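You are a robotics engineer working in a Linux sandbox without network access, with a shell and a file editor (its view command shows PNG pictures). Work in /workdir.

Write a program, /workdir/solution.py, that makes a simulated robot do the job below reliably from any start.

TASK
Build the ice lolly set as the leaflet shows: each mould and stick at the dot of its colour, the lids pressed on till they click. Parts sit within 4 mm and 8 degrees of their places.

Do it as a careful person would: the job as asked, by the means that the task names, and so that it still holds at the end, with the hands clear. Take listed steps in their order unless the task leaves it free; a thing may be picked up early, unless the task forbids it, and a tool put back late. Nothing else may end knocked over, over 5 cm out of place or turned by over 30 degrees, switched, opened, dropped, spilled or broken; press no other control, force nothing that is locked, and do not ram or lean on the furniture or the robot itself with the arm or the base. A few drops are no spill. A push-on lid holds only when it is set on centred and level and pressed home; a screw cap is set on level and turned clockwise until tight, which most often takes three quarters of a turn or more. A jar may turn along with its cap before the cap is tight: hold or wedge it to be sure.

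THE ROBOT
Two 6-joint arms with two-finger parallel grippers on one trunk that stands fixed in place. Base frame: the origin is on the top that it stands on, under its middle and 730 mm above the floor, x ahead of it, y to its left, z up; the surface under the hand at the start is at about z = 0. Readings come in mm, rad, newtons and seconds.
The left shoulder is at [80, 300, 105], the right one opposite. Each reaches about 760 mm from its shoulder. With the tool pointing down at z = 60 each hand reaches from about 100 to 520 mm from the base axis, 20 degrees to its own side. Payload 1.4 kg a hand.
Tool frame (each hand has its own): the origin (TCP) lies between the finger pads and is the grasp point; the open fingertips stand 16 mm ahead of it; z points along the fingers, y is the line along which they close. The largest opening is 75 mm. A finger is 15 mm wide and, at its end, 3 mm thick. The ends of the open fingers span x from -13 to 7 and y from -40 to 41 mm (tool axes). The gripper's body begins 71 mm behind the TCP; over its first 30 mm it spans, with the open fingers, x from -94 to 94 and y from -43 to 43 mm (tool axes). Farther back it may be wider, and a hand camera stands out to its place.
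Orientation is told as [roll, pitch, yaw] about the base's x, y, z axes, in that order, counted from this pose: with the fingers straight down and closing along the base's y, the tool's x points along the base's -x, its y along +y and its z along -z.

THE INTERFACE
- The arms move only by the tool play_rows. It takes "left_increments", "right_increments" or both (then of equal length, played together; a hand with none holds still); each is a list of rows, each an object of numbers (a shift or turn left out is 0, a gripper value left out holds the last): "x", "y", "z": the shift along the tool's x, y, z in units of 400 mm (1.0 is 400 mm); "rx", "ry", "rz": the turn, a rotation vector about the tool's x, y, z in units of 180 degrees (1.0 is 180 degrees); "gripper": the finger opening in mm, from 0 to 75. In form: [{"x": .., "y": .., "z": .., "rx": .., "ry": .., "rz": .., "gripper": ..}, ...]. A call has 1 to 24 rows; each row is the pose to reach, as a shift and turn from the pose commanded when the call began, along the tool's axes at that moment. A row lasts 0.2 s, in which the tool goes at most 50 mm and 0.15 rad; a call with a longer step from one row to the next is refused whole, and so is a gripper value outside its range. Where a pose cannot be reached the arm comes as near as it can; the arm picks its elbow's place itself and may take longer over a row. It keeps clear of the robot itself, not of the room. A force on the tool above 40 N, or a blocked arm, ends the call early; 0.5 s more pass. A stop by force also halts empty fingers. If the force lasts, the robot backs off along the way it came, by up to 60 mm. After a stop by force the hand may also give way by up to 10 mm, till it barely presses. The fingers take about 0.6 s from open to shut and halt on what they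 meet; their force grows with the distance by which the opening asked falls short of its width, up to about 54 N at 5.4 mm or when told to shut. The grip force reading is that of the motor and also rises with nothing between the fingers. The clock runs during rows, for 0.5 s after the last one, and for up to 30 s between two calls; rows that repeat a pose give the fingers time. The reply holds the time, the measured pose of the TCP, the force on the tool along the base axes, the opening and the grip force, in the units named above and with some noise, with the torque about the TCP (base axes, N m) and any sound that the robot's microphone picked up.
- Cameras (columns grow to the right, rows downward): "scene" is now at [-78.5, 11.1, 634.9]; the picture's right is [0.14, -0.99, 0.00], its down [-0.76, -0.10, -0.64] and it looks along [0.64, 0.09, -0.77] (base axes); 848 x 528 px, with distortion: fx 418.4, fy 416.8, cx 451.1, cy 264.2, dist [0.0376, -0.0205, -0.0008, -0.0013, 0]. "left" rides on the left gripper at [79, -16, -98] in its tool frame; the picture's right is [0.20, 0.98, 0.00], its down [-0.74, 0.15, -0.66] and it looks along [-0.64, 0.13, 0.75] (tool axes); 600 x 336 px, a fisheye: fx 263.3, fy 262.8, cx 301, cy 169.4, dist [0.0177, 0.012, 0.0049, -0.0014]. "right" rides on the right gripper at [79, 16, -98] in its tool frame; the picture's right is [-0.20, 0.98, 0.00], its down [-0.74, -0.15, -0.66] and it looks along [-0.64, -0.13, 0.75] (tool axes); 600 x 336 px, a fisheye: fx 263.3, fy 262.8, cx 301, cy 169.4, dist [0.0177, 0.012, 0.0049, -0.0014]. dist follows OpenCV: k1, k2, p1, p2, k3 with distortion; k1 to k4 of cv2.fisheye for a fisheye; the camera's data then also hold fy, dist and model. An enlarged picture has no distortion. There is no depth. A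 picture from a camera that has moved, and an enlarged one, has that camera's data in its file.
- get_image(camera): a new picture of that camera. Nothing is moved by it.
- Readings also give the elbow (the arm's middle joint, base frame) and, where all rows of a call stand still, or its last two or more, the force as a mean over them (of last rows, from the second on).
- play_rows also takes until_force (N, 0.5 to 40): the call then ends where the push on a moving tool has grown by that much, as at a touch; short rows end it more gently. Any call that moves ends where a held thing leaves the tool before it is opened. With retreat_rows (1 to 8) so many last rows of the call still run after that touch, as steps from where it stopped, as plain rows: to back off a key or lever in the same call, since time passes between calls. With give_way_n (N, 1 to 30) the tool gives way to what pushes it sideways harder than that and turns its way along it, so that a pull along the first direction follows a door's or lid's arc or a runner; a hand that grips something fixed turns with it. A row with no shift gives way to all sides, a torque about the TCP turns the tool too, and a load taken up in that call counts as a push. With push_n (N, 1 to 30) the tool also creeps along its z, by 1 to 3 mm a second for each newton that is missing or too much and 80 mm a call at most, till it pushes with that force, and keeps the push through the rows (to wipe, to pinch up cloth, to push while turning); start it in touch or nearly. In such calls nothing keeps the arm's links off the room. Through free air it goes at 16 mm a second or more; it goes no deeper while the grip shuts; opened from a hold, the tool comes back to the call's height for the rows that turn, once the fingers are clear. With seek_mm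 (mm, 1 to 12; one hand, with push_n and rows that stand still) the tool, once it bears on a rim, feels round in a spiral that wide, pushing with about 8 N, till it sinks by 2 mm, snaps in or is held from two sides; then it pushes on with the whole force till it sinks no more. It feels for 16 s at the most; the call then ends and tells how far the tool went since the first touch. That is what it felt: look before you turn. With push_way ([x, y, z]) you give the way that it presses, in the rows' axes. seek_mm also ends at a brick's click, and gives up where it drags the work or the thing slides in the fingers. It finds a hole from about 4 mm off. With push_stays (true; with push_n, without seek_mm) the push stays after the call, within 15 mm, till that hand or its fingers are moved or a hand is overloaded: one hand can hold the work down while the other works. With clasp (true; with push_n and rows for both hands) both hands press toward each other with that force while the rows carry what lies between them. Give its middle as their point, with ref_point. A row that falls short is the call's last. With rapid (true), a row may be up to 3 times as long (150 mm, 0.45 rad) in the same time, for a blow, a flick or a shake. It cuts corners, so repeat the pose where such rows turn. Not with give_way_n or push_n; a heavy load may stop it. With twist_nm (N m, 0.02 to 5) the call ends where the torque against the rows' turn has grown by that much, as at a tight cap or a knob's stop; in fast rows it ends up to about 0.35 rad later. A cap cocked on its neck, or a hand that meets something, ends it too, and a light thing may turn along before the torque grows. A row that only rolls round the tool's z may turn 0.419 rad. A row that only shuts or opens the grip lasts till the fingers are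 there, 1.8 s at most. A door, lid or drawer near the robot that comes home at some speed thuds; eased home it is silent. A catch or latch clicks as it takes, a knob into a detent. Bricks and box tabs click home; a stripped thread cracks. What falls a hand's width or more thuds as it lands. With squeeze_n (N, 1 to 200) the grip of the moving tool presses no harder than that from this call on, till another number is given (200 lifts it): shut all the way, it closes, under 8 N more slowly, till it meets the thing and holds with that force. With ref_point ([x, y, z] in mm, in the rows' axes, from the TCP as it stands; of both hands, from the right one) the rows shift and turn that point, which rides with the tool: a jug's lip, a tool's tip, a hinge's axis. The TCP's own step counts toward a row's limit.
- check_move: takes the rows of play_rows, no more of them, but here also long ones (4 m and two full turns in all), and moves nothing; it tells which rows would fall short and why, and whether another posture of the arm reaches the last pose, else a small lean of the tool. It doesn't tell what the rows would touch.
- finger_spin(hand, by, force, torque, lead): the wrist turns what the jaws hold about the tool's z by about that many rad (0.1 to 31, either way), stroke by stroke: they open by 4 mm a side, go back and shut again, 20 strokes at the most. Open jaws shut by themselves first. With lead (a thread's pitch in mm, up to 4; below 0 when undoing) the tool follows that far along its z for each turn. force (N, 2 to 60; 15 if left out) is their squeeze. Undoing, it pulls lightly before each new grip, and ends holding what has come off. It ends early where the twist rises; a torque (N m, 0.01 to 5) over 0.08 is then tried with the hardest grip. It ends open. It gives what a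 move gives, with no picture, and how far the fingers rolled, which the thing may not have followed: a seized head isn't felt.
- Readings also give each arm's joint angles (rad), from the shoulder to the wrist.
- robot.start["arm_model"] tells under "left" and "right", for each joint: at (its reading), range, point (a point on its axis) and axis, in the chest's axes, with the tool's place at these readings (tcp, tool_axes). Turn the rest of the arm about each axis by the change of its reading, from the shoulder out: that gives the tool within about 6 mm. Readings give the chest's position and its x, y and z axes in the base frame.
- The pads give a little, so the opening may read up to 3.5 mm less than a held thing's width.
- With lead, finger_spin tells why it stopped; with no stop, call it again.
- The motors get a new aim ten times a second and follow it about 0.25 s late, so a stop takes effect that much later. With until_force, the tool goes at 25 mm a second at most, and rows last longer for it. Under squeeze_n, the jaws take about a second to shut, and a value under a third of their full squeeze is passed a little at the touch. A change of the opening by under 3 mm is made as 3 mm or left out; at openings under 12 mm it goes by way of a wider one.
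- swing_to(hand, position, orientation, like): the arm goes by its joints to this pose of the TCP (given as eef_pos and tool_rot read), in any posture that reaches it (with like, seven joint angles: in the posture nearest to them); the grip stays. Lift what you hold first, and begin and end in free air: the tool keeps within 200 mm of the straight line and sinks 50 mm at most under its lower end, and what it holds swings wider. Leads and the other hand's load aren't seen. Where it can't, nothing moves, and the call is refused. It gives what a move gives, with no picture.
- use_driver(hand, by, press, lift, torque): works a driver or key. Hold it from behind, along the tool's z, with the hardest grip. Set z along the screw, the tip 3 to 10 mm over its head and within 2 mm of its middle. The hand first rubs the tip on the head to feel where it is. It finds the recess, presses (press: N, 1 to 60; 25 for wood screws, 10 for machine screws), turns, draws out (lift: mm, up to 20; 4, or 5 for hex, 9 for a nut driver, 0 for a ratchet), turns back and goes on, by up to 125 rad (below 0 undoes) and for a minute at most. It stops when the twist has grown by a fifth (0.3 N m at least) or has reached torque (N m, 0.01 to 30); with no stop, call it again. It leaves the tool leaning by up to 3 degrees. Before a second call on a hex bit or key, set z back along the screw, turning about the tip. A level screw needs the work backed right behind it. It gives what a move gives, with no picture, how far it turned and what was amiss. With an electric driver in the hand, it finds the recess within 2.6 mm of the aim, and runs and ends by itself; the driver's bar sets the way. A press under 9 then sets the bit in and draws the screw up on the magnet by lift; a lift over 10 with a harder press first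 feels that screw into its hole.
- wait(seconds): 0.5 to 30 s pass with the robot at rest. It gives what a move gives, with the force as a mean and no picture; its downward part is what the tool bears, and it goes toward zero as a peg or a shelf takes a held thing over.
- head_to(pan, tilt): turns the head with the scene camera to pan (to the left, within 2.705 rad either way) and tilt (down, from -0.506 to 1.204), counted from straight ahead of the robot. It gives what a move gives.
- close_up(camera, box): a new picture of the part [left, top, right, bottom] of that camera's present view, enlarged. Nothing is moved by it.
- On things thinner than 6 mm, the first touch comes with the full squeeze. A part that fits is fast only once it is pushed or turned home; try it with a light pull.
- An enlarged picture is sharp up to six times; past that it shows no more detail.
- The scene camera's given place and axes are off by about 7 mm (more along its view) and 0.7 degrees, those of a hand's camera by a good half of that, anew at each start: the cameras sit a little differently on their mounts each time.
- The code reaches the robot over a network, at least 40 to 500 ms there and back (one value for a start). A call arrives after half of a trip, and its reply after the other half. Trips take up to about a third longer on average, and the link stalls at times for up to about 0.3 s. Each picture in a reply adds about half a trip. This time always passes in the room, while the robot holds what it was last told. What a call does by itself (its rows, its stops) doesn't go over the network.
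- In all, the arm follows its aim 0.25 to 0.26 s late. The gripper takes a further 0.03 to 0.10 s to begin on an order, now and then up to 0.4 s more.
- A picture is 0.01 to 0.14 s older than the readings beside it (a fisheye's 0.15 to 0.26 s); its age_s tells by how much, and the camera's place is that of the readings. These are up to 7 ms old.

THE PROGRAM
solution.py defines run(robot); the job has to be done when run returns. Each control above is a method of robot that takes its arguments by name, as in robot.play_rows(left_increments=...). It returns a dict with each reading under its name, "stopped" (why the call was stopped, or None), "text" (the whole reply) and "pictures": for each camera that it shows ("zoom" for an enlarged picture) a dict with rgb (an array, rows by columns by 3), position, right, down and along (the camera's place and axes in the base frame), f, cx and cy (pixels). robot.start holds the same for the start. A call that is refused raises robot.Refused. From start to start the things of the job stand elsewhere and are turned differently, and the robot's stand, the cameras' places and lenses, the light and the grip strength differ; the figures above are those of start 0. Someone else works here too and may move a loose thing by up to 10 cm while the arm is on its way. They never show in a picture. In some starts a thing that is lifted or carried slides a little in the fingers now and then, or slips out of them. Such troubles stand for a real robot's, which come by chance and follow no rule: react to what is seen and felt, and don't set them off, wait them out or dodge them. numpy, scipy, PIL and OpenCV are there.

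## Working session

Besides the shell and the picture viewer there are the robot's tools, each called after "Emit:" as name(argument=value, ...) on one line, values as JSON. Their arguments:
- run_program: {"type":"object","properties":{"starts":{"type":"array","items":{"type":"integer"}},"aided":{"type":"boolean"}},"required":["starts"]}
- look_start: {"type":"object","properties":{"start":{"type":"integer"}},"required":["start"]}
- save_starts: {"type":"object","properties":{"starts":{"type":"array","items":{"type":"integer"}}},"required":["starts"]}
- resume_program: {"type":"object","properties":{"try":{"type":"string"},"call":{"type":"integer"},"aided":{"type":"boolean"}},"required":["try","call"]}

Start 0 reads:
t: 0.0
left_eef_pos: [397.4, 294.8, 132.8]
left_tool_rot: [-0.01, 0.012, 0.002]
left_force: [-0.5, -0.6, 0.3]
left_moment: [0.02, -0.01, 0.0]
left_opening: 75.0
left_grip_force: 0.1
left_joint angles: [0.009, 0.445, 0.0, 1.25, 1.459, 1.56, 0.012]
left_elbow: [194.1, 299.2, 343.0]
right_eef_pos: [398.3, -294.8, 120.7]
right_tool_rot: [0.009, 0.021, -0.002]
right_force: [-0.1, 0.8, -0.2]
right_moment: [0.05, 0.01, 0.0]
right_opening: 75.0
right_grip_force: 0.1
right_joint angles: [0.009, 0.454, 0.0, 1.286, 1.422, 1.562, 0.01]
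right_elbow: [195.8, -299.1, 341.9]
chest position: [-0.0, 0.1, 104.9]
chest axes: [[1.0, 0.0, 0.0], [0.0, 1.0, 0.0], [0.0, 0.0, 1.0]]
head pan, tilt: [0.136, 0.873]
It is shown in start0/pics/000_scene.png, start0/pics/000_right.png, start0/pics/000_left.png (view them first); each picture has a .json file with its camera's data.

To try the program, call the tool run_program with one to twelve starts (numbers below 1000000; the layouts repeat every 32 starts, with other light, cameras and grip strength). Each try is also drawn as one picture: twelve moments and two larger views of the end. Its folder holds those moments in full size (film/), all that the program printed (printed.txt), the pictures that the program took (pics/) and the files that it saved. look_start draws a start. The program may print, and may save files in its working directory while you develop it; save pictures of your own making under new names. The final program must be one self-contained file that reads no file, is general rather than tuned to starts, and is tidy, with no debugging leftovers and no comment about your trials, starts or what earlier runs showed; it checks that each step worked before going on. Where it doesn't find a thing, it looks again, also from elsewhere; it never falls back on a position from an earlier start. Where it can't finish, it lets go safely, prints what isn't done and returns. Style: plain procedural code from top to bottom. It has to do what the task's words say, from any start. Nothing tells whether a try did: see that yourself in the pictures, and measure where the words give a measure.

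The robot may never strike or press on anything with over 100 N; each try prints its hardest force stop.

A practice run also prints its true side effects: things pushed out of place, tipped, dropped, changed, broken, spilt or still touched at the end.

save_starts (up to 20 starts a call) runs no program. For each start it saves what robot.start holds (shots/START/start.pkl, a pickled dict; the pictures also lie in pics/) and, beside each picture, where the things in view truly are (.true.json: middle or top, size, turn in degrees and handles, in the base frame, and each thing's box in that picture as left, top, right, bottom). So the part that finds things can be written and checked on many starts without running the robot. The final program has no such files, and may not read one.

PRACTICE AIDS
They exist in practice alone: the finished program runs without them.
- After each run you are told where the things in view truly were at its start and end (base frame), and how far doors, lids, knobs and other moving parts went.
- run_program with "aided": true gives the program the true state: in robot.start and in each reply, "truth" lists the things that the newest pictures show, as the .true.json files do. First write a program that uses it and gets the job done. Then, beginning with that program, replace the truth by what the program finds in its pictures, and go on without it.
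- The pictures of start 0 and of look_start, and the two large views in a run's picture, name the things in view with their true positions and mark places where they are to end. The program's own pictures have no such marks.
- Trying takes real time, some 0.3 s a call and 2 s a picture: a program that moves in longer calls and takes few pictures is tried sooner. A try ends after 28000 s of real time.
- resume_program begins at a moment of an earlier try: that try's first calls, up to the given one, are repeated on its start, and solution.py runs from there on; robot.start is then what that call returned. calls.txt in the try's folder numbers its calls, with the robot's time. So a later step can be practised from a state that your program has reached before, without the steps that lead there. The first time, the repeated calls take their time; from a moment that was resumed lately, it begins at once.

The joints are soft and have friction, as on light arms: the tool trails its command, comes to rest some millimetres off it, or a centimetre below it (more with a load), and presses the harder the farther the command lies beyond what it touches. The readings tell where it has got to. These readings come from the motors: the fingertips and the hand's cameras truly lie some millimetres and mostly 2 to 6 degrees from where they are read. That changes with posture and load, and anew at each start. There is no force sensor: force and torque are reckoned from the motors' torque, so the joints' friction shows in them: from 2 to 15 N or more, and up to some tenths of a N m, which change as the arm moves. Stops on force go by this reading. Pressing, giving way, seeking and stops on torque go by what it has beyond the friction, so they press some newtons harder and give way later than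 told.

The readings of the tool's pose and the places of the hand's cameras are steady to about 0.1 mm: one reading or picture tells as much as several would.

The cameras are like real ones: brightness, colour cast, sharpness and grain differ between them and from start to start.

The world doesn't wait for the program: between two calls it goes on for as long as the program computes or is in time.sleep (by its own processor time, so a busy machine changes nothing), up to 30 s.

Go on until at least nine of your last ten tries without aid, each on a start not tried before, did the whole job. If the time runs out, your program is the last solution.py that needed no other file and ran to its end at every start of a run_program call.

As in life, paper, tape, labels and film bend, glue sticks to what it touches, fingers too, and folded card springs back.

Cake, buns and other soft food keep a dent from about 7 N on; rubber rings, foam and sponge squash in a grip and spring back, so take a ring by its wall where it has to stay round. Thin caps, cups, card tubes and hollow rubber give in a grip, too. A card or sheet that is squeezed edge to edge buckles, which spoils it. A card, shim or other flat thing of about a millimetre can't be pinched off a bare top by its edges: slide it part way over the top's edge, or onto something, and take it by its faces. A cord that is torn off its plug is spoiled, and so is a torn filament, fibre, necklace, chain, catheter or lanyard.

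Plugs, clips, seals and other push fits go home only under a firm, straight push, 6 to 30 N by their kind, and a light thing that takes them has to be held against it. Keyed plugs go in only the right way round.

```bash
cd /workdir; ls -laR . | head -50; for f in start0/pics/*.json; do echo $f; cat $f; echo; done; nproc; free -g; python3 -c "import cv2, scipy, numpy; print(cv2.__version__, scipy.__version__, numpy.__version__)"
```

```text
.:
total 16
drwxr-xr-x  4 agent agent 4096 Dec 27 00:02 .
drwxr-xr-x 22 root  root  4096 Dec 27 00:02 ..
drwxr-xr-x  2 agent agent 4096 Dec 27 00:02 pics
drwxr-xr-x  3 agent agent 4096 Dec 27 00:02 start0

./pics:
total 8
drwxr-xr-x 2 agent agent 4096 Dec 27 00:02 .
drwxr-xr-x 4 agent agent 4096 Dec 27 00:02 ..

./start0:
total 12
drwxr-xr-x 3 agent agent 4096 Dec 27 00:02 .
drwxr-xr-x 4 agent agent 4096 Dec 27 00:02 ..
drwxr-xr-x 2 agent agent 4096 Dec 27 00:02 pics

./start0/pics:
total 1208
drwxr-xr-x 2 agent agent   4096 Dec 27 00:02 .
drwxr-xr-x 3 agent agent   4096 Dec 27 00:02 ..
-rw-r--r-- 1 agent agent    271 Jan  1  1970 000_left.json
-rw-r--r-- 1 agent agent 280251 Jan  1  1970 000_left.png
-rw-r--r-- 1 agent agent    270 Jan  1  1970 000_right.json
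-rw-r--r-- 1 agent agent 261905 Jan  1  1970 000_right.png
-rw-r--r-- 1 agent agent    274 Jan  1  1970 000_scene.json
-rw-r--r-- 1 agent agent 667888 Jan  1  1970 000_scene.png
start0/pics/000_left.json
{"position": [321.5, 278.7, 231.9], "right": [-0.2054, 0.9787, -0.0069], "down": [0.7474, 0.1614, 0.6445], "along": [0.6319, 0.1272, -0.7646], "f": 263.3, "cx": 301.0, "cy": 169.4, "fy": 262.8, "dist": [0.0177, 0.012, 0.0049, -0.0014], "model": "fisheye", "age_s": 0.225}
start0/pics/000_right.json
{"position": [322.0, -279.0, 220.0], "right": [0.2042, 0.9789, 0.0041], "down": [0.7532, -0.1598, 0.6382], "along": [0.6253, -0.1272, -0.77], "f": 263.3, "cx": 301.0, "cy": 169.4, "fy": 262.8, "dist": [0.0177, 0.012, 0.0049, -0.0014], "model": "fisheye", "age_s": 0.225}
start0/pics/000_scene.json
{"position": [-78.5, 11.1, 634.9], "right": [0.1356, -0.9908, 0.0], "down": [-0.7587, -0.1038, -0.6431], "along": [0.6371, 0.0872, -0.7658], "f": 418.4, "cx": 451.1, "cy": 264.2, "fy": 416.8, "dist": [0.0376, -0.0205, -0.0008, -0.0013, 0], "model": "radial", "age_s": 0.089}
2
               total        used        free      shared  buff/cache   available
Mem:               3           0           3           0           0           3
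Swap:              0           0           0
4.12.0 1.16.1 2.3.5
```

View /workdir/start0/pics/000_scene.png

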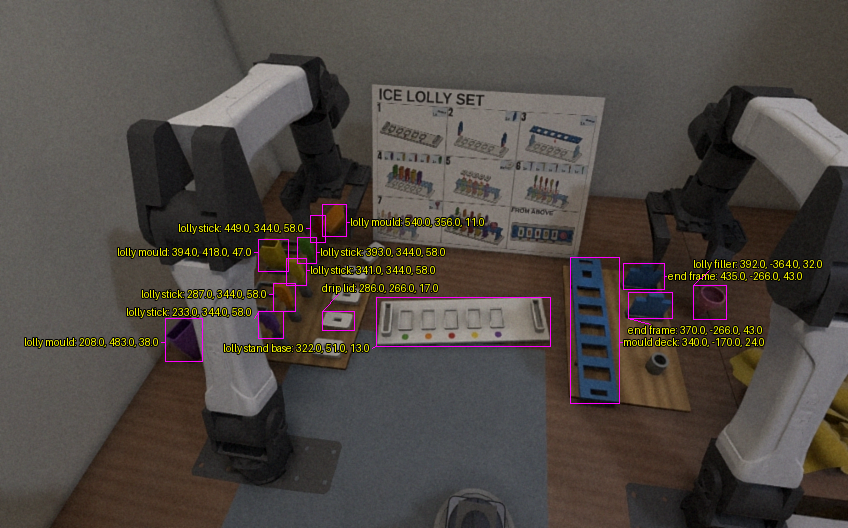

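View /workdir/start0/pics/000_right.png

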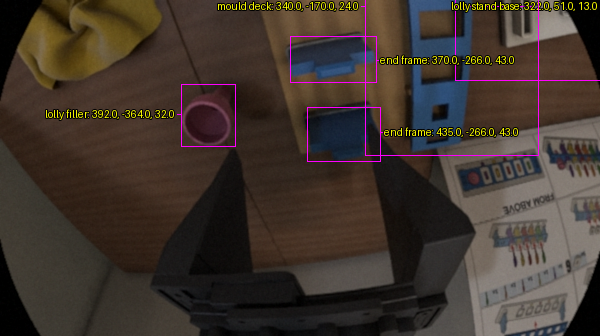

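View /workdir/start0/pics/000_left.png

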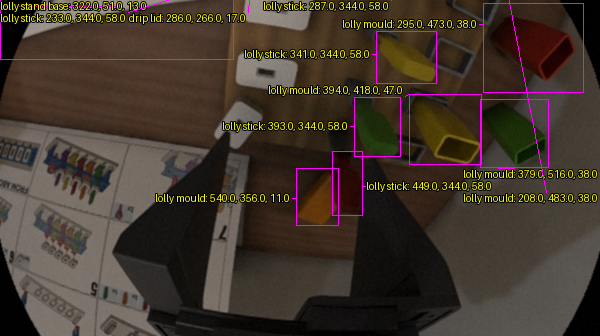

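Emit:
save_starts(starts=[0,1,2,3,4,5,6,7,8,9,10,11,12,13,14,15,16,17,18,19])

```text
shots/0: start.pkl, pics/000_scene.true.json, pics/000_right.true.json, pics/000_left.true.json
shots/1: start.pkl, pics/000_scene.true.json, pics/000_right.true.json, pics/000_left.true.json
shots/2: start.pkl, pics/000_scene.true.json, pics/000_right.true.json, pics/000_left.true.json
shots/3: start.pkl, pics/000_scene.true.json, pics/000_right.true.json, pics/000_left.true.json
shots/4: start.pkl, pics/000_scene.true.json, pics/000_right.true.json, pics/000_left.true.json
shots/5: start.pkl, pics/000_scene.true.json, pics/000_right.true.json, pics/000_left.true.json
shots/6: start.pkl, pics/000_scene.true.json, pics/000_right.true.json, pics/000_left.true.json
shots/7: start.pkl, pics/000_scene.true.json, pics/000_right.true.json, pics/000_left.true.json
shots/8: start.pkl, pics/000_scene.true.json, pics/000_right.true.json, pics/000_left.true.json
shots/9: start.pkl, pics/000_scene.true.json, pics/000_right.true.json, pics/000_left.true.json
shots/10: start.pkl, pics/000_scene.true.json, pics/000_right.true.json, pics/000_left.true.json
shots/11: start.pkl, pics/000_scene.true.json, pics/000_right.true.json, pics/000_left.true.json
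shots/12: start.pkl, pics/000_scene.true.json, pics/000_right.true.json, pics/000_left.true.json
shots/13: start.pkl, pics/000_scene.true.json, pics/000_right.true.json, pics/000_left.true.json
shots/14: start.pkl, pics/000_scene.true.json, pics/000_right.true.json, pics/000_left.true.json
shots/15: start.pkl, pics/000_scene.true.json, pics/000_right.true.json, pics/000_left.true.json
shots/16: start.pkl, pics/000_scene.true.json, pics/000_right.true.json, pics/000_left.true.json
shots/17: start.pkl, pics/000_scene.true.json, pics/000_right.true.json, pics/000_left.true.json
shots/18: start.pkl, pics/000_scene.true.json, pics/000_right.true.json, pics/000_left.true.json
shots/19: start.pkl, pics/000_scene.true.json, pics/000_right.true.json, pics/000_left.true.json
```

Emit:
look_start(start=1)

```text
t: 0.0
left_eef_pos: [389.8, 219.7, 113.4]
left_tool_rot: [-0.01, 0.003, 0.0]
left_force: [-0.2, 0.0, -0.2]
left_moment: [0.01, -0.06, 0.05]
left_opening: 75.0
left_grip_force: 0.0
left_joint angles: [0.206, 0.431, 0.0, 1.346, 1.365, 1.559, 0.206]
left_elbow: [188.1, 273.0, 345.0]
right_eef_pos: [395.3, -294.6, 123.4]
right_tool_rot: [0.012, 0.031, -0.002]
right_force: [0.1, -0.1, -0.3]
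right_moment: [0.0, -0.01, -0.04]
right_opening: 75.0
right_grip_force: 0.0
right_joint angles: [0.009, 0.452, 0.0, 1.281, 1.44, 1.559, 0.01]
right_elbow: [195.1, -298.7, 342.0]
chest position: [0.2, 0.1, 104.9]
chest axes: [[1.0, 0.0, 0.0], [0.0, 1.0, 0.0], [0.0, 0.0, 1.0]]
head pan, tilt: [-0.01, 1.073]
pictures: runs/002_start1/pics/000_scene.png, runs/002_start1/pics/000_right.png, runs/002_start1/pics/000_left.png
```

View /workdir/runs/002_start1/pics/000_scene.png

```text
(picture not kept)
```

```bash
cd /workdir; cat shots/0/pics/000_scene.true.json; echo; python3 -c "
import pickle
d=pickle.load(open('shots/0/start.pkl','rb'))
for k,v in d.items():
    if k=='pictures':
        for c,p in v.items(): print(c,{a:(b if a!='rgb' else b.shape) for a,b in p.items()})
    else: print(k,':',v)
"
```

```text
{"time_s": 0.0, "things": [{"name": "lolly stand base", "centre": [322.0, 51.0, 13.0], "size": [296.0, 90.0, 26.0], "yaw": -81.0, "tilt": 0, "foot_top_z": [0.0, 26.0], "box": [376, 297, 550, 346]}, {"name": "end frame", "centre": [370.0, -266.0, 43.0], "size": [8.0, 56.0, 68.0], "yaw": 0.0, "tilt": 0, "foot_top_z": [9.0, 77.0], "box": [628, 292, 672, 318]}, {"name": "end frame", "centre": [435.0, -266.0, 43.0], "size": [8.0, 56.0, 68.0], "yaw": 0.0, "tilt": 0, "foot_top_z": [9.0, 77.0], "box": [623, 263, 664, 289]}, {"name": "mould deck", "centre": [340.0, -170.0, 24.0], "size": [286.0, 56.0, 6.0], "yaw": 0.0, "tilt": 0, "foot_top_z": [21.0, 27.0], "box": [570, 257, 619, 403]}, {"name": "lolly mould", "centre": [379.0, 516.0, 38.0], "size": [22.0, 40.0, 75.0], "yaw": 46.0, "tilt": 0, "foot_top_z": [0.0, 75.0]}, {"name": "lolly stick", "centre": [393.0, 344.0, 58.0], "size": [10.0, 24.0, 98.0], "yaw": 0.0, "tilt": 1, "foot_top_z": [9.0, 107.0], "box": [297, 237,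 316, 263]}, {"name": "lolly mould", "centre": [540.0, 356.0, 11.0], "size": [22.0, 40.0, 75.0], "yaw": 164.0, "tilt": 87, "foot_top_z": [-3.0, 24.0], "box": [322, 204, 346, 236]}, {"name": "lolly stick", "centre": [287.0, 344.0, 58.0], "size": [10.0, 24.0, 98.0], "yaw": 0.0, "tilt": 1, "foot_top_z": [9.0, 107.0], "box": [273, 283, 295, 311]}, {"name": "lolly mould", "centre": [295.0, 473.0, 38.0], "size": [22.0, 40.0, 75.0], "yaw": -112.0, "tilt": 0, "foot_top_z": [0.0, 75.0]}, {"name": "lolly stick", "centre": [449.0, 344.0, 58.0], "size": [10.0, 24.0, 98.0], "yaw": 0.0, "tilt": 1, "foot_top_z": [9.0, 107.0], "box": [310, 215, 325, 242]}, {"name": "lolly mould", "centre": [394.0, 418.0, 47.0], "size": [22.0, 40.0, 75.0], "yaw": 0.0, "tilt": 0, "foot_top_z": [9.0, 84.0], "box": [258, 239, 288, 271]}, {"name": "lolly stick", "centre": [341.0, 344.0, 58.0], "size": [10.0, 24.0, 98.0], "yaw": 0.0, "tilt": 1, "foot_top_z": [9.0, 107.0], "box": [286, 258, 306, 285]}, {"name": "lolly mould", "centre": [208.0, 483.0, 38.0], "size": [22.0, 40.0, 75.0], "yaw": -105.0, "tilt": 0, "foot_top_z": [0.0, 75.0], "box": [165, 318, 202, 361]}, {"name": "lolly stick", "centre": [233.0, 344.0, 58.0], "size": [10.0, 24.0, 98.0], "yaw": 0.0, "tilt": 1, "foot_top_z": [9.0, 107.0], "box": [258, 311, 283, 338]}, {"name": "lolly filler", "centre": [392.0, -364.0, 32.0], "size": [38.0, 38.0, 64.0], "yaw": -83.0, "tilt": 0, "foot_top_z": [0.0, 64.0], "box": [693, 285, 726, 319]}, {"name": "drip lid", "centre": [286.0, 266.0, 17.0], "size": [28.0, 48.0, 15.0], "yaw": 0.0, "tilt": 0, "foot_top_z": [9.0, 24.0], "box": [322, 311, 354, 330]}]}
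stopped : None
text : t: 0.0
left_eef_pos: [397.4, 294.8, 132.8]
left_tool_rot: [-0.01, 0.012, 0.002]
left_force: [-0.5, -0.6, 0.3]
left_moment: [0.02, -0.01, 0.0]
left_opening: 75.0
left_grip_force: 0.1
left_joint angles: [0.009, 0.445, 0.0, 1.25, 1.459, 1.56, 0.012]
left_elbow: [194.1, 299.2, 343.0]
right_eef_pos: [398.3, -294.8, 120.7]
right_tool_rot: [0.009, 0.021, -0.002]
right_force: [-0.1, 0.8, -0.2]
right_moment: [0.05, 0.01, 0.0]
right_opening: 75.0
right_grip_force: 0.1
right_joint angles: [0.009, 0.454, 0.0, 1.286, 1.422, 1.562, 0.01]
right_elbow: [195.8, -299.1, 341.9]
chest position: [-0.0, 0.1, 104.9]
chest axes: [[1.0, 0.0, 0.0], [0.0, 1.0, 0.0], [0.0, 0.0, 1.0]]
head pan, tilt: [0.136, 0.873]
t : 0.0
left_eef_pos : [397.4, 294.8, 132.8]
left_tool_rot : [-0.01, 0.012, 0.002]
left_force : [-0.5, -0.6, 0.3]
left_moment : [0.02, -0.01, 0.0]
left_opening : 75.0
left_grip_force : 0.1
left_joint angles : [0.009, 0.445, 0.0, 1.25, 1.459, 1.56, 0.012]
left_elbow : [194.1, 299.2, 343.0]
right_eef_pos : [398.3, -294.8, 120.7]
right_tool_rot : [0.009, 0.021, -0.002]
right_force : [-0.1, 0.8, -0.2]
right_moment : [0.05, 0.01, 0.0]
right_opening : 75.0
right_grip_force : 0.1
right_joint angles : [0.009, 0.454, 0.0, 1.286, 1.422, 1.562, 0.01]
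right_elbow : [195.8, -299.1, 341.9]
chest position : [-0.0, 0.1, 104.9]
chest axes : [[1.0, 0.0, 0.0], [0.0, 1.0, 0.0], [0.0, 0.0, 1.0]]
head pan, tilt : [0.136, 0.873]
scene {'position': array([-78.5,  11.1, 634.9]), 'right': array([ 0.1356, -0.9908,  0.    ]), 'down': array([-0.7587, -0.1038, -0.6431]), 'along': array([ 0.6371,  0.0872, -0.7658]), 'f': 418.4, 'cx': 451.1, 'cy': 264.2, 'fy': 416.8, 'dist': array([ 0.0376, -0.0205, -0.0008, -0.0013,  0.    ]), 'model': 'radial', 'age_s': 0.089, 'rgb': (528, 848, 3)}
right {'position': array([ 322., -279.,  220.]), 'right': array([0.2042, 0.9789, 0.0041]), 'down': array([ 0.7532, -0.1598,  0.6382]), 'along': array([ 0.6253, -0.1272, -0.77  ]), 'f': 263.3, 'cx': 301.0, 'cy': 169.4, 'fy': 262.8, 'dist': array([ 0.0177,  0.012 ,  0.0049, -0.0014]), 'model': 'fisheye', 'age_s': 0.225, 'rgb': (336, 600, 3)}
left {'position': array([321.5, 278.7, 231.9]), 'right': array([-0.2054,  0.9787, -0.0069]), 'down': array([0.7474, 0.1614, 0.6445]), 'along': array([ 0.6319,  0.1272, -0.7646]), 'f': 263.3, 'cx': 301.0, 'cy': 169.4, 'fy': 262.8, 'dist': array([ 0.0177,  0.012 ,  0.0049, -0.0014]), 'model': 'fisheye', 'age_s': 0.225, 'rgb': (336, 600, 3)}
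arm_model : {'left': {'at': [0.00908, 0.44541, 0.0, 1.24931, 1.4591, 1.56085, 0.01152], 'range': [[-2.58309, 3.01942], [-1.53589, 2.05949], [0.0, 0.0], [0.03491, 3.05433], [-1.53589, 1.53589], [0.03491, 3.10669], [-2.05949, 2.05949]], 'point': [[60.0, 300.0, -40.9], [80.0, 299.8, 0.0], [80.0, 299.8, 0.0], [193.8, 298.8, 238.3], [444.3, 296.5, 267.5], [482.9, 296.1, 193.0], [442.9, 296.1, 158.2]], 'axis': [[0.0, 0.0, -1.0], [0.0091, 1.0, 0.0], [0.0, 0.0, 0.0], [0.0091, 1.0, 0.0], [0.0091, 1.0, 0.0], [0.9999, -0.0091, -0.0124], [0.0125, 0.0098, 0.9999]], 'slides': [False, False, False, False, False, False, False], 'tcp': [397.3, 294.8, 27.8], 'tool_axes': [[-0.9999, -0.0023, 0.0125], [-0.0024, 1.0, -0.0097], [-0.0125, -0.0098, -0.9999]]}, 'right': {'at': [0.00942, 0.45448, 0.0, 1.28666, 1.42175, 1.56155, 0.01065], 'range': [[-2.58309, 3.01942], [-1.53589, 2.05949], [0.0, 0.0], [0.03491, 3.05433], [-1.53589, 1.53589], [0.03491, 3.10669], [-2.05949, 2.05949]], 'point': [[60.0, -300.0, -40.9], [80.0, -299.8, 0.0], [80.0, -299.8, 0.0], [195.9, -298.7, 237.2], [447.5, -296.3, 254.8], [485.4, -296.0, 180.0], [445.2, -296.1, 145.6]], 'axis': [[0.0, 0.0, 1.0], [-0.0094, 1.0, 0.0], [0.0, 0.0, 0.0], [-0.0094, 1.0, 0.0], [-0.0094, 1.0, 0.0], [-0.9997, -0.0094, 0.0213], [-0.0214, 0.009, -0.9997]], 'slides': [False, False, False, False, False, False, False], 'tcp': [398.4, -294.8, 15.6], 'tool_axes': [[-0.9998, 0.0012, 0.0214], [0.0014, 1.0, 0.009], [-0.0214, 0.009, -0.9997]]}}
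```

Emit:
save_starts(starts=[20,21,22,23,24,25,26,27,28,29,30,31])

```text
shots/20: start.pkl, pics/000_scene.true.json, pics/000_right.true.json, pics/000_left.true.json
shots/21: start.pkl, pics/000_scene.true.json, pics/000_right.true.json, pics/000_left.true.json
shots/22: start.pkl, pics/000_scene.true.json, pics/000_right.true.json, pics/000_left.true.json
shots/23: start.pkl, pics/000_scene.true.json, pics/000_right.true.json, pics/000_left.true.json
shots/24: start.pkl, pics/000_scene.true.json, pics/000_right.true.json, pics/000_left.true.json
shots/25: start.pkl, pics/000_scene.true.json, pics/000_right.true.json, pics/000_left.true.json
shots/26: start.pkl, pics/000_scene.true.json, pics/000_right.true.json, pics/000_left.true.json
shots/27: start.pkl, pics/000_scene.true.json, pics/000_right.true.json, pics/000_left.true.json
shots/28: start.pkl, pics/000_scene.true.json, pics/000_right.true.json, pics/000_left.true.json
shots/29: start.pkl, pics/000_scene.true.json, pics/000_right.true.json, pics/000_left.true.json
shots/30: start.pkl, pics/000_scene.true.json, pics/000_right.true.json, pics/000_left.true.json
shots/31: start.pkl, pics/000_scene.true.json, pics/000_right.true.json, pics/000_left.true.json
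```

```bash
cd /workdir; python3 -c "
import json,glob
for s in range(32):
    things={}
    for c in ['scene','left','right']:
        d=json.load(open(f'shots/{s}/pics/000_{c}.true.json'))
        for t in d['things']:
            things[(t['name'],tuple(t['centre']))]=t
    print('--',s)
    import collections
    g=collections.defaultdict(list)
    for (n,c),t in things.items():
        g[n].append((tuple(int(x) for x in c),int(t['yaw']),t['tilt']))
    for n in g: print('  ',n,' '.join(f'{c[0]},{c[1]},{c[2]}/{y}/{t}' for c,y,t in g[n]))
"
```

```text
-- 0
   lolly stand base 322,51,13/-81/0
   end frame 370,-266,43/0/0 435,-266,43/0/0
   mould deck 340,-170,24/0/0
   lolly mould 379,516,38/46/0 540,356,11/164/87 295,473,38/-112/0 394,418,47/0/0 208,483,38/-105/0
   lolly stick 393,344,58/0/1 287,344,58/0/1 449,344,58/0/1 341,344,58/0/1 233,344,58/0/1
   lolly filler 392,-364,32/-83/0
   drip lid 286,266,17/0/0
-- 1
   lolly stand base 331,42,13/-79/0
   end frame 370,-266,43/0/0 435,-266,43/0/0
   mould deck 340,-170,24/0/0
   lolly mould 360,466,38/-90/0 527,409,38/-147/0 280,500,38/-67/0 394,418,47/0/0 233,489,11/-89/87
   lolly stick 393,344,58/0/1 287,344,58/0/1 449,344,58/0/1 341,344,58/0/1 233,344,58/0/1
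   lolly filler 281,-351,32/62/0
   drip lid 282,291,17/-12/0
-- 2
   lolly stand base 386,-3,13/-89/0
   end frame 410,-310,43/0/0 475,-311,43/0/0
   mould deck 380,-214,24/0/0
   lolly mould 390,368,47/0/0 535,438,38/162/0 366,466,38/-159/0 441,437,38/-73/0 228,401,38/149/0
   lolly stick 443,294,58/0/1 337,294,58/0/1 499,294,58/0/1 391,294,58/0/1 283,294,58/0/1
   lolly filler 192,-365,32/-11/0
   drip lid 336,216,17/0/0
-- 3
   lolly stand base 373,-4,13/-93/0
   end frame 371,-357,43/-18/0 433,-377,43/-18/0
   mould deck 372,-256,24/-18/0
   lolly mould 390,368,47/0/0 593,366,38/-46/0 355,467,38/-18/0 444,368,47/0/0 289,431,38/-36/0
   lolly stick 443,294,58/0/1 337,294,58/0/1 499,294,58/0/1 391,294,58/0/1 283,294,58/0/1
   lolly filler 653,-282,32/-179/0
   drip lid 336,216,17/0/0
-- 4
   lolly stand base 382,-1,13/-92/0
   end frame 379,-353,43/-17/0 441,-372,43/-17/0
   mould deck 379,-252,24/-17/0
   lolly mould 390,368,47/0/0 505,421,38/-13/0 336,368,47/0/0 444,368,47/0/0 241,352,38/-10/0
   lolly stick 443,294,58/0/1 337,294,58/0/1 499,294,58/0/1 391,294,58/0/1 283,294,58/0/1
   lolly filler 474,-90,32/110/0
   drip lid 336,216,17/0/0
-- 5
   lolly stand base 379,-19,13/-97/0
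   end frame 387,-332,43/-3/0 452,-336,43/-3/0
   mould deck 363,-235,24/-3/0
   lolly mould 388,436,38/-54/0 519,438,19/11/86 336,368,47/0/0 444,368,47/0/0 220,347,38/-8/0
   lolly stick 443,294,58/0/1 337,294,58/0/1 499,294,58/0/1 391,294,58/0/1 283,294,58/0/1
   lolly filler 483,-59,32/13/0
   drip lid 336,216,17/0/0
-- 6
   lolly stand base 329,48,13/-90/0
   end frame 370,-266,43/0/0 435,-266,43/0/0
   mould deck 340,-170,24/0/0
   lolly mould 340,418,47/0/0 490,471,38/23/0 305,486,11/172/87 372,476,38/113/0 157,443,19/90/86
   lolly stick 393,344,58/0/1 287,344,58/0/1 449,344,58/0/1 341,344,58/0/1 233,344,58/0/1
   lolly filler 393,-368,32/-95/0
   drip lid 286,266,17/0/0
-- 7
   lolly stand base 412,4,13/-89/0
   end frame 401,-314,43/6/0 465,-307,43/6/0
   mould deck 361,-221,24/6/0
   lolly mould 392,466,38/-142/0 567,373,38/-14/0 312,412,38/175/0 429,365,47/2/0 238,410,38/147/0
   lolly stick 430,291,58/2/1 324,288,58/2/1 486,293,58/2/1 378,290,58/2/1 270,287,58/2/1
   lolly filler 346,-342,41/-21/0
   drip lid 325,210,17/2/0
-- 8
   lolly stand base 330,50,13/-90/0
   end frame 359,-290,43/-5/0 424,-296,43/-5/0
   mould deck 337,-192,24/-5/0
   lolly mould 342,437,47/0/0 499,405,38/138/0 286,509,11/84/87 430,508,11/-87/87 188,473,38/-23/0
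   lolly stick 395,364,58/0/1 289,363,58/0/1 451,364,58/0/1 343,363,58/0/1 235,363,58/0/1
   lolly filler 276,-359,13/-161/77
   drip lid 253,274,17/-4/0
-- 9
   lolly stand base 380,63,13/-90/0
   end frame 393,-276,43/7/0 457,-267,43/7/0
   mould deck 351,-184,24/7/0
   lolly mould 390,418,47/0/0 593,417,11/171/87 336,418,47/0/0 409,481,38/116/0 270,468,38/128/0
   lolly stick 443,344,58/0/1 337,344,58/0/1 499,344,58/0/1 391,344,58/0/1 283,344,58/0/1
   lolly filler 494,-55,32/151/0
   drip lid 336,266,17/0/0
-- 10
   lolly stand base 378,-4,13/-83/0
   end frame 411,-310,43/1/0 476,-310,43/1/0
   mould deck 380,-215,24/1/0
   lolly mould 378,460,38/137/0 529,453,11/70/87 336,368,47/0/0 460,457,38/-44/0 202,411,38/-154/0
   lolly stick 443,294,58/0/1 337,294,58/0/1 499,294,58/0/1 391,294,58/0/1 283,294,58/0/1
   lolly filler 431,-418,32/-8/0
   drip lid 336,216,17/0/0
-- 11
   lolly stand base 380,0,13/-90/0
   end frame 415,-346,43/1/0 480,-344,43/1/0
   mould deck 382,-251,24/1/0
   lolly mould 390,368,47/0/0 498,368,47/0/0 336,368,47/0/0 436,441,38/-33/0 255,442,38/-33/0
   lolly stick 443,294,58/0/1 337,294,58/0/1 499,294,58/0/1 391,294,58/0/1 283,294,58/0/1
   lolly filler 504,-96,32/126/0
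   drip lid 336,216,17/0/0
-- 12
   lolly stand base 372,12,13/-89/0
   end frame 411,-334,43/-4/0 476,-338,43/-4/0
   mould deck 387,-236,24/-4/0
   lolly mould 390,368,47/0/0 539,345,38/-160/0 336,368,47/0/0 444,368,47/0/0 223,352,38/-120/0
   lolly stick 443,294,58/0/1 337,294,58/0/1 499,294,58/0/1 391,294,58/0/1 283,294,58/0/1
   lolly filler 335,-367,41/38/0
   drip lid 336,216,17/0/0
-- 13
   lolly stand base 413,6,13/-77/0
   end frame 416,-339,43/2/0 481,-336,43/2/0
   mould deck 382,-244,24/2/0
   lolly mould 390,368,47/0/0 566,314,38/103/0 341,418,38/-179/0 476,450,38/-137/0 282,368,47/0/0
   lolly stick 443,294,58/0/1 337,294,58/0/1 499,294,58/0/1 391,294,58/0/1 283,294,58/0/1
   lolly filler 601,-276,32/-118/0
   drip lid 336,216,17/0/0
-- 14
   lolly stand base 393,-5,13/-85/0
   end frame 379,-340,43/-8/0 443,-349,43/-8/0
   mould deck 362,-241,24/-8/0
   lolly mould 390,368,47/0/0 533,439,11/66/87 336,368,47/0/0 444,368,47/0/0 259,447,38/-153/0
   lolly stick 443,294,58/0/1 337,294,58/0/1 499,294,58/0/1 391,294,58/0/1 283,294,58/0/1
   lolly filler 546,-305,32/-53/0
   drip lid 335,249,17/81/0
-- 15
   lolly stand base 372,7,13/-94/0
   end frame 413,-325,43/13/0 476,-311,43/13/0
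   mould deck 362,-238,24/13/0
   lolly mould 390,368,47/0/0 478,432,38/95/0 336,368,47/0/0 444,368,47/0/0 226,397,38/-159/0
   lolly stick 443,294,58/0/1 337,294,58/0/1 499,294,58/0/1 391,294,58/0/1 283,294,58/0/1
   lolly filler 475,50,32/-141/0
   drip lid 336,216,17/0/0
-- 16
   lolly stand base 330,50,13/-90/0
   end frame 370,-266,43/0/0 435,-266,43/0/0
   mould deck 340,-170,24/0/0
   lolly mould 309,390,47/-63/0 529,495,11/4/87 309,497,11/-94/87 394,418,47/0/0 232,418,47/0/0
   lolly stick 393,344,58/0/1 287,344,58/0/1 449,344,58/0/1 341,344,58/0/1 233,344,58/0/1
   lolly filler 355,-350,32/-81/0
   drip lid 286,266,17/0/0
-- 17
   lolly stand base 382,9,13/-93/0
   end frame 409,-317,43/5/0 474,-312,43/5/0
   mould deck 371,-224,24/5/0
   lolly mould 390,368,47/0/0 589,383,11/35/87 336,368,47/0/0 440,431,38/-156/0 282,434,38/69/0
   lolly stick 443,294,58/0/1 337,294,58/0/1 499,294,58/0/1 391,294,58/0/1 283,294,58/0/1
   lolly filler 308,-293,41/-85/0
   drip lid 336,216,17/0/0
-- 18
   lolly stand base 389,-7,13/-88/0
   end frame 387,-358,43/-9/0 452,-368,43/-9/0
   mould deck 372,-258,24/-9/0
   lolly mould 374,441,38/93/0 336,368,47/0/0 459,441,11/-98/87 229,377,38/65/0
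   lolly stick 443,294,58/0/1 337,294,58/0/1 499,294,58/0/1 391,294,58/0/1 283,294,58/0/1
   lolly filler 493,-349,41/-102/0
   drip lid 336,216,17/0/0 390,216,17/0/0
-- 19
   lolly stand base 416,10,13/-86/0
   end frame 420,-316,43/0/0 485,-316,43/0/0
   mould deck 390,-220,24/0/0
   lolly mould 382,434,38/-101/0 524,396,47/59/0 365,384,47/-18/0 444,368,47/0/0 218,436,38/-8/0
   lolly stick 445,294,58/0/1 337,294,58/0/2 497,294,58/0/1 391,294,58/0/2 282,294,58/0/0
   lolly filler 291,-404,32/-162/0
   drip lid 336,216,17/0/0
-- 20
   lolly stand base 403,-2,13/-106/0
   end frame 399,-338,43/-7/0 463,-346,43/-7/0
   mould deck 381,-239,24/-7/0
   lolly mould 384,453,38/158/0 462,441,38/103/0 336,368,47/0/0 444,368,47/0/0 316,442,38/154/0
   lolly stick 443,294,58/0/1 337,294,58/0/1 499,294,58/0/1 391,294,58/0/1 283,294,58/0/1
   lolly filler 640,-291,32/-64/0
   drip lid 336,216,17/0/0
-- 21
   lolly stand base 381,44,13/-88/0
   end frame 405,-292,43/6/0 469,-285,43/6/0
   mould deck 365,-199,24/6/0
   lolly mould 392,483,38/-17/0 584,427,11/163/87 326,486,38/145/0 444,418,47/0/0 257,440,47/-14/0
   lolly stick 443,344,58/0/1 337,344,58/0/1 499,344,58/0/1 391,344,58/0/1 283,344,58/0/1
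   lolly filler 493,9,32/-143/0
   drip lid 336,266,17/0/0
-- 22
   lolly stand base 324,38,13/-93/0
   end frame 370,-266,43/0/0 435,-266,43/0/0
   mould deck 340,-170,24/0/0
   lolly mould 328,503,38/-70/0 525,448,38/67/0 287,425,47/2/0 405,481,38/121/0 247,514,38/48/0
   lolly stick 396,354,58/2/1 289,351,58/2/1 451,356,58/2/1 343,353,58/2/1 235,350,58/2/1
   lolly filler 357,-371,32/-102/0
   drip lid 291,273,17/2/0
-- 23
   lolly stand base 405,-13,13/-89/0
   end frame 420,-316,43/0/0 485,-316,43/0/0
   mould deck 390,-220,24/0/0
   lolly mould 395,427,38/-32/0 565,359,11/-155/87 332,438,38/73/0 462,440,38/-160/0 190,381,38/-102/0
   lolly stick 444,294,58/0/0 335,294,58/0/1 498,294,58/0/0 390,294,58/0/0 282,294,58/0/0
   lolly filler 291,-392,32/-46/0
   drip lid 339,190,17/-14/0
-- 24
   lolly stand base 373,10,13/-91/0
   end frame 385,-340,43/-3/0 450,-343,43/-3/0
   mould deck 361,-242,24/-3/0
   lolly mould 390,368,47/0/0 498,368,47/0/0 336,368,47/0/0 444,368,47/0/0 233,371,38/8/0
   lolly stick 443,294,58/0/1 337,294,58/0/1 499,294,58/0/1 391,294,58/0/1 283,294,58/0/1
   lolly filler 481,-122,32/-15/0
   drip lid 322,249,17/-84/0
-- 25
   lolly stand base 409,3,13/-109/0
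   end frame 405,-312,43/2/0 470,-309,43/2/0
   mould deck 371,-217,24/2/0
   lolly mould 369,441,38/109/0 552,319,38/-69/0 336,368,47/0/0 444,368,47/0/0 241,429,38/-111/0
   lolly stick 443,294,58/0/1 337,294,58/0/1 499,294,58/0/1 391,294,58/0/1 283,294,58/0/1
   lolly filler 581,-353,32/124/0
   drip lid 336,216,17/0/0
-- 26
   lolly stand base 374,-13,13/-92/0
   end frame 416,-346,43/8/0 480,-337,43/8/0
   mould deck 372,-256,24/8/0
   lolly mould 405,420,38/-11/0 547,371,38/-32/0 311,365,47/172/0 464,460,38/-32/0 239,377,38/-24/0
   lolly stick 443,294,58/0/1 337,294,58/0/1 499,294,58/0/1 391,294,58/0/1 283,294,58/0/1
   lolly filler 469,-65,32/128/0
   drip lid 336,226,17/3/0
-- 27
   lolly stand base 408,-6,13/-81/0
   end frame 420,-316,43/0/0 485,-316,43/0/0
   mould deck 390,-220,24/0/0
   lolly mould 390,368,47/0/0 576,372,38/-56/0 333,445,11/-35/87 444,368,47/0/0 271,473,38/-32/14
   lolly stick 443,294,58/0/1 337,294,58/0/1 499,294,58/0/1 391,294,58/0/1 283,294,58/0/1
   lolly filler 292,-381,32/-162/0
   drip lid 336,204,17/-146/0
-- 28
   lolly stand base 377,7,13/-100/0
   end frame 391,-313,43/-2/0 456,-315,43/-2/0
   mould deck 364,-216,24/-2/0
   lolly mould 426,460,38/42/0 544,326,38/137/0 341,460,38/17/0 467,393,47/-143/0 289,429,38/-84/0
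   lolly stick 445,294,58/0/1 337,294,58/0/1 499,294,58/0/1 391,294,58/0/1 283,294,58/0/1
   lolly filler 308,-341,41/48/0
   drip lid 311,242,17/34/0
-- 29
   lolly stand base 410,-22,13/-91/0
   end frame 378,-349,43/-9/0 442,-359,43/-9/0
   mould deck 363,-249,24/-9/0
   lolly mould 377,447,38/-177/0 517,439,38/-1/0 336,368,47/0/0 439,443,38/7/0 226,342,38/-93/0
   lolly stick 443,294,58/0/1 337,294,58/0/1 499,294,58/0/1 391,294,58/0/1 283,294,58/0/1
   lolly filler 595,-293,32/-173/0
   drip lid 336,216,17/0/0
-- 30
   lolly stand base 400,-5,13/-94/0
   end frame 401,-316,43/5/0 466,-311,43/5/0
   mould deck 363,-223,24/5/0
   lolly mould 390,368,47/0/0 600,349,11/6/87 344,438,38/133/0 472,423,38/-110/0 194,401,19/-80/86
   lolly stick 443,294,58/0/1 337,294,58/0/1 499,294,58/0/1 391,294,58/0/1 283,294,58/0/1
   lolly filler 262,-310,41/146/0
   drip lid 336,195,17/-97/0
-- 31
   lolly stand base 325,51,13/-82/0
   end frame 370,-266,43/0/0 435,-266,43/0/0
   mould deck 340,-170,24/0/0
   lolly mould 314,474,38/-62/0 428,487,38/-103/0 286,418,47/0/0 394,418,47/0/0 214,502,38/-154/0
   lolly stick 393,344,58/0/1 287,344,58/0/1 449,344,58/0/1 341,344,58/0/1 233,344,58/0/1
   lolly filler 476,-362,32/115/0
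   drip lid 285,239,17/-95/0
```

```bash
cd /workdir; mkdir -p tmp; python3 -c "
import cv2,numpy as np
for k in range(4):
    ims=[]
    for s in range(k*8,k*8+8):
        im=cv2.imread(f'shots/{s}/pics/000_scene.png')
        cv2.putText(im,str(s),(10,40),0,1.2,(0,255,255),2)
        ims.append(im)
    cv2.imwrite(f'tmp/m{k}.png',np.vstack([np.hstack(ims[i:i+2]) for i in range(0,8,2)]))
"
```

```text
(no output)
```

View /workdir/tmp/m0.png

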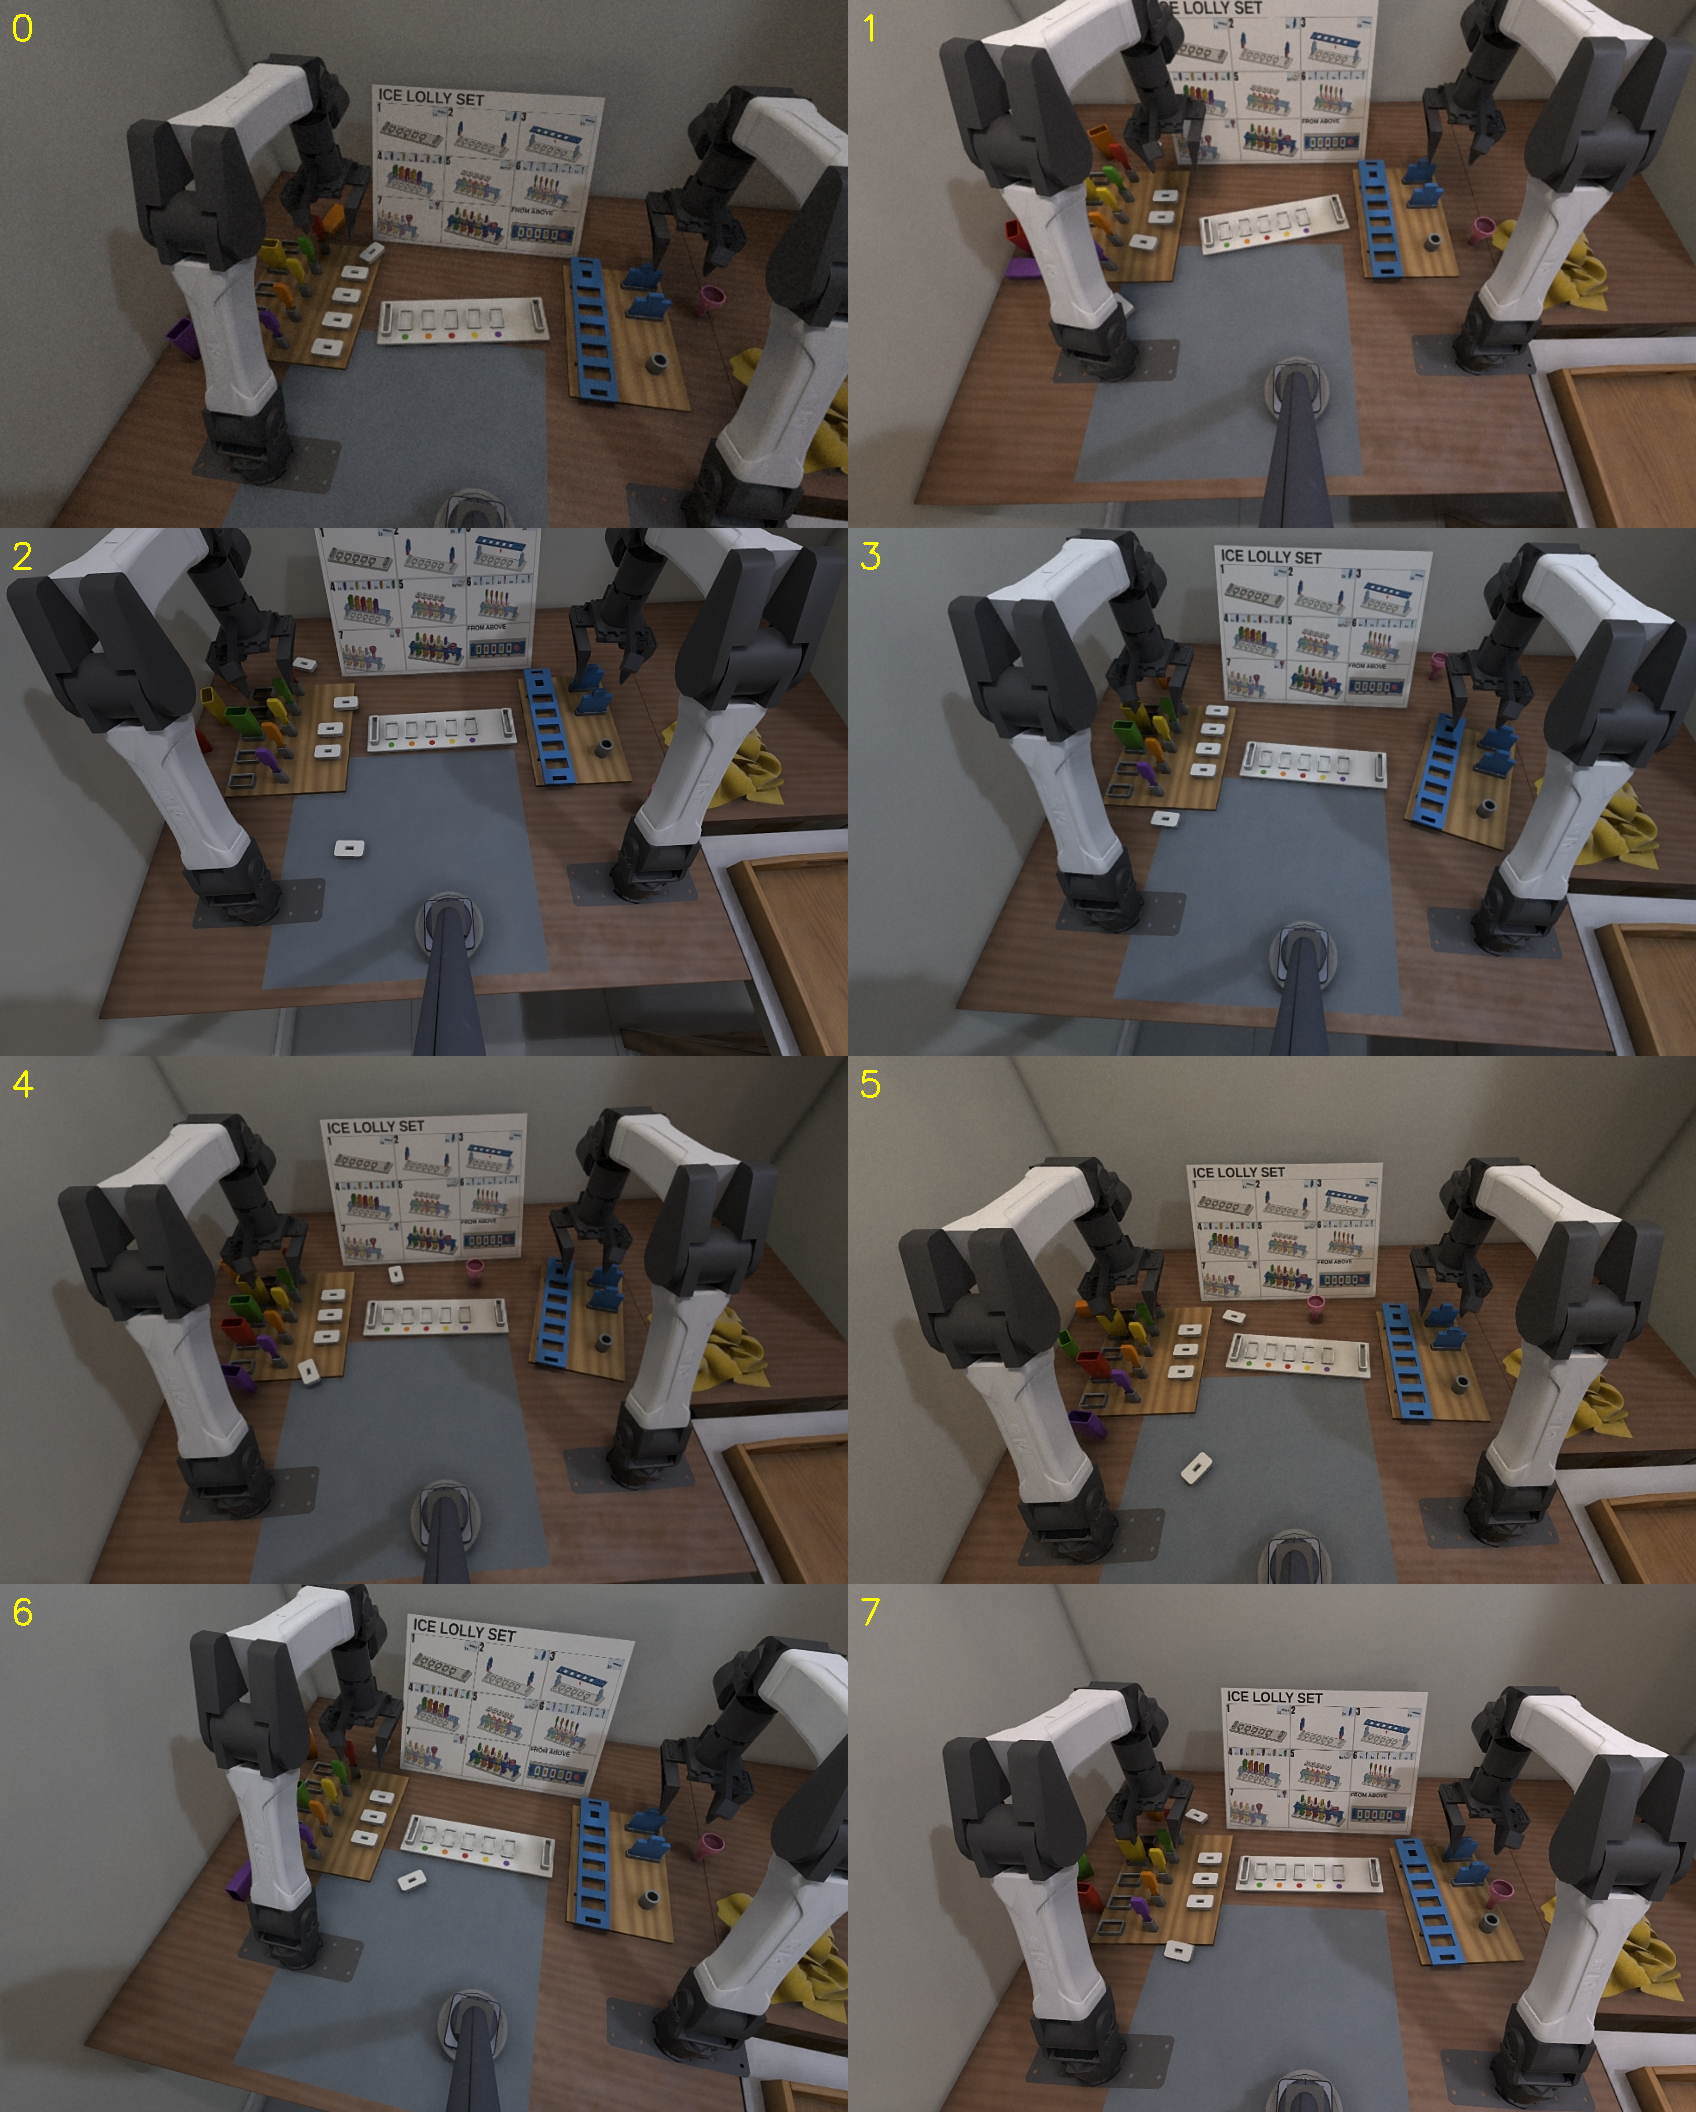

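```bash
cd /workdir; cat > solution.py <<'EOF'
import numpy as np, time
def run(robot):
    print(robot.start.get('truth'))
    for box in [(365,15,570,200)]:
        pass
    r=robot.close_up(camera='scene', box=[365,15,595,190])
    print(r['text'])
    p=r['pictures']['zoom']; print({k:(v if k!='rgb' else v.shape) for k,v in p.items()})
    for box in [(370,35,480,110),(470,35,585,110),(370,75,480,150),(470,75,585,150),(370,115,480,185),(470,115,585,185),(385,205,545,270),(545,170,680,325),(250,165,400,310)]:
        r=robot.close_up(camera='scene', box=list(box))
        print(r['t'], r['pictures']['zoom']['rgb'].shape)
EOF
```

```text
(no output)
```

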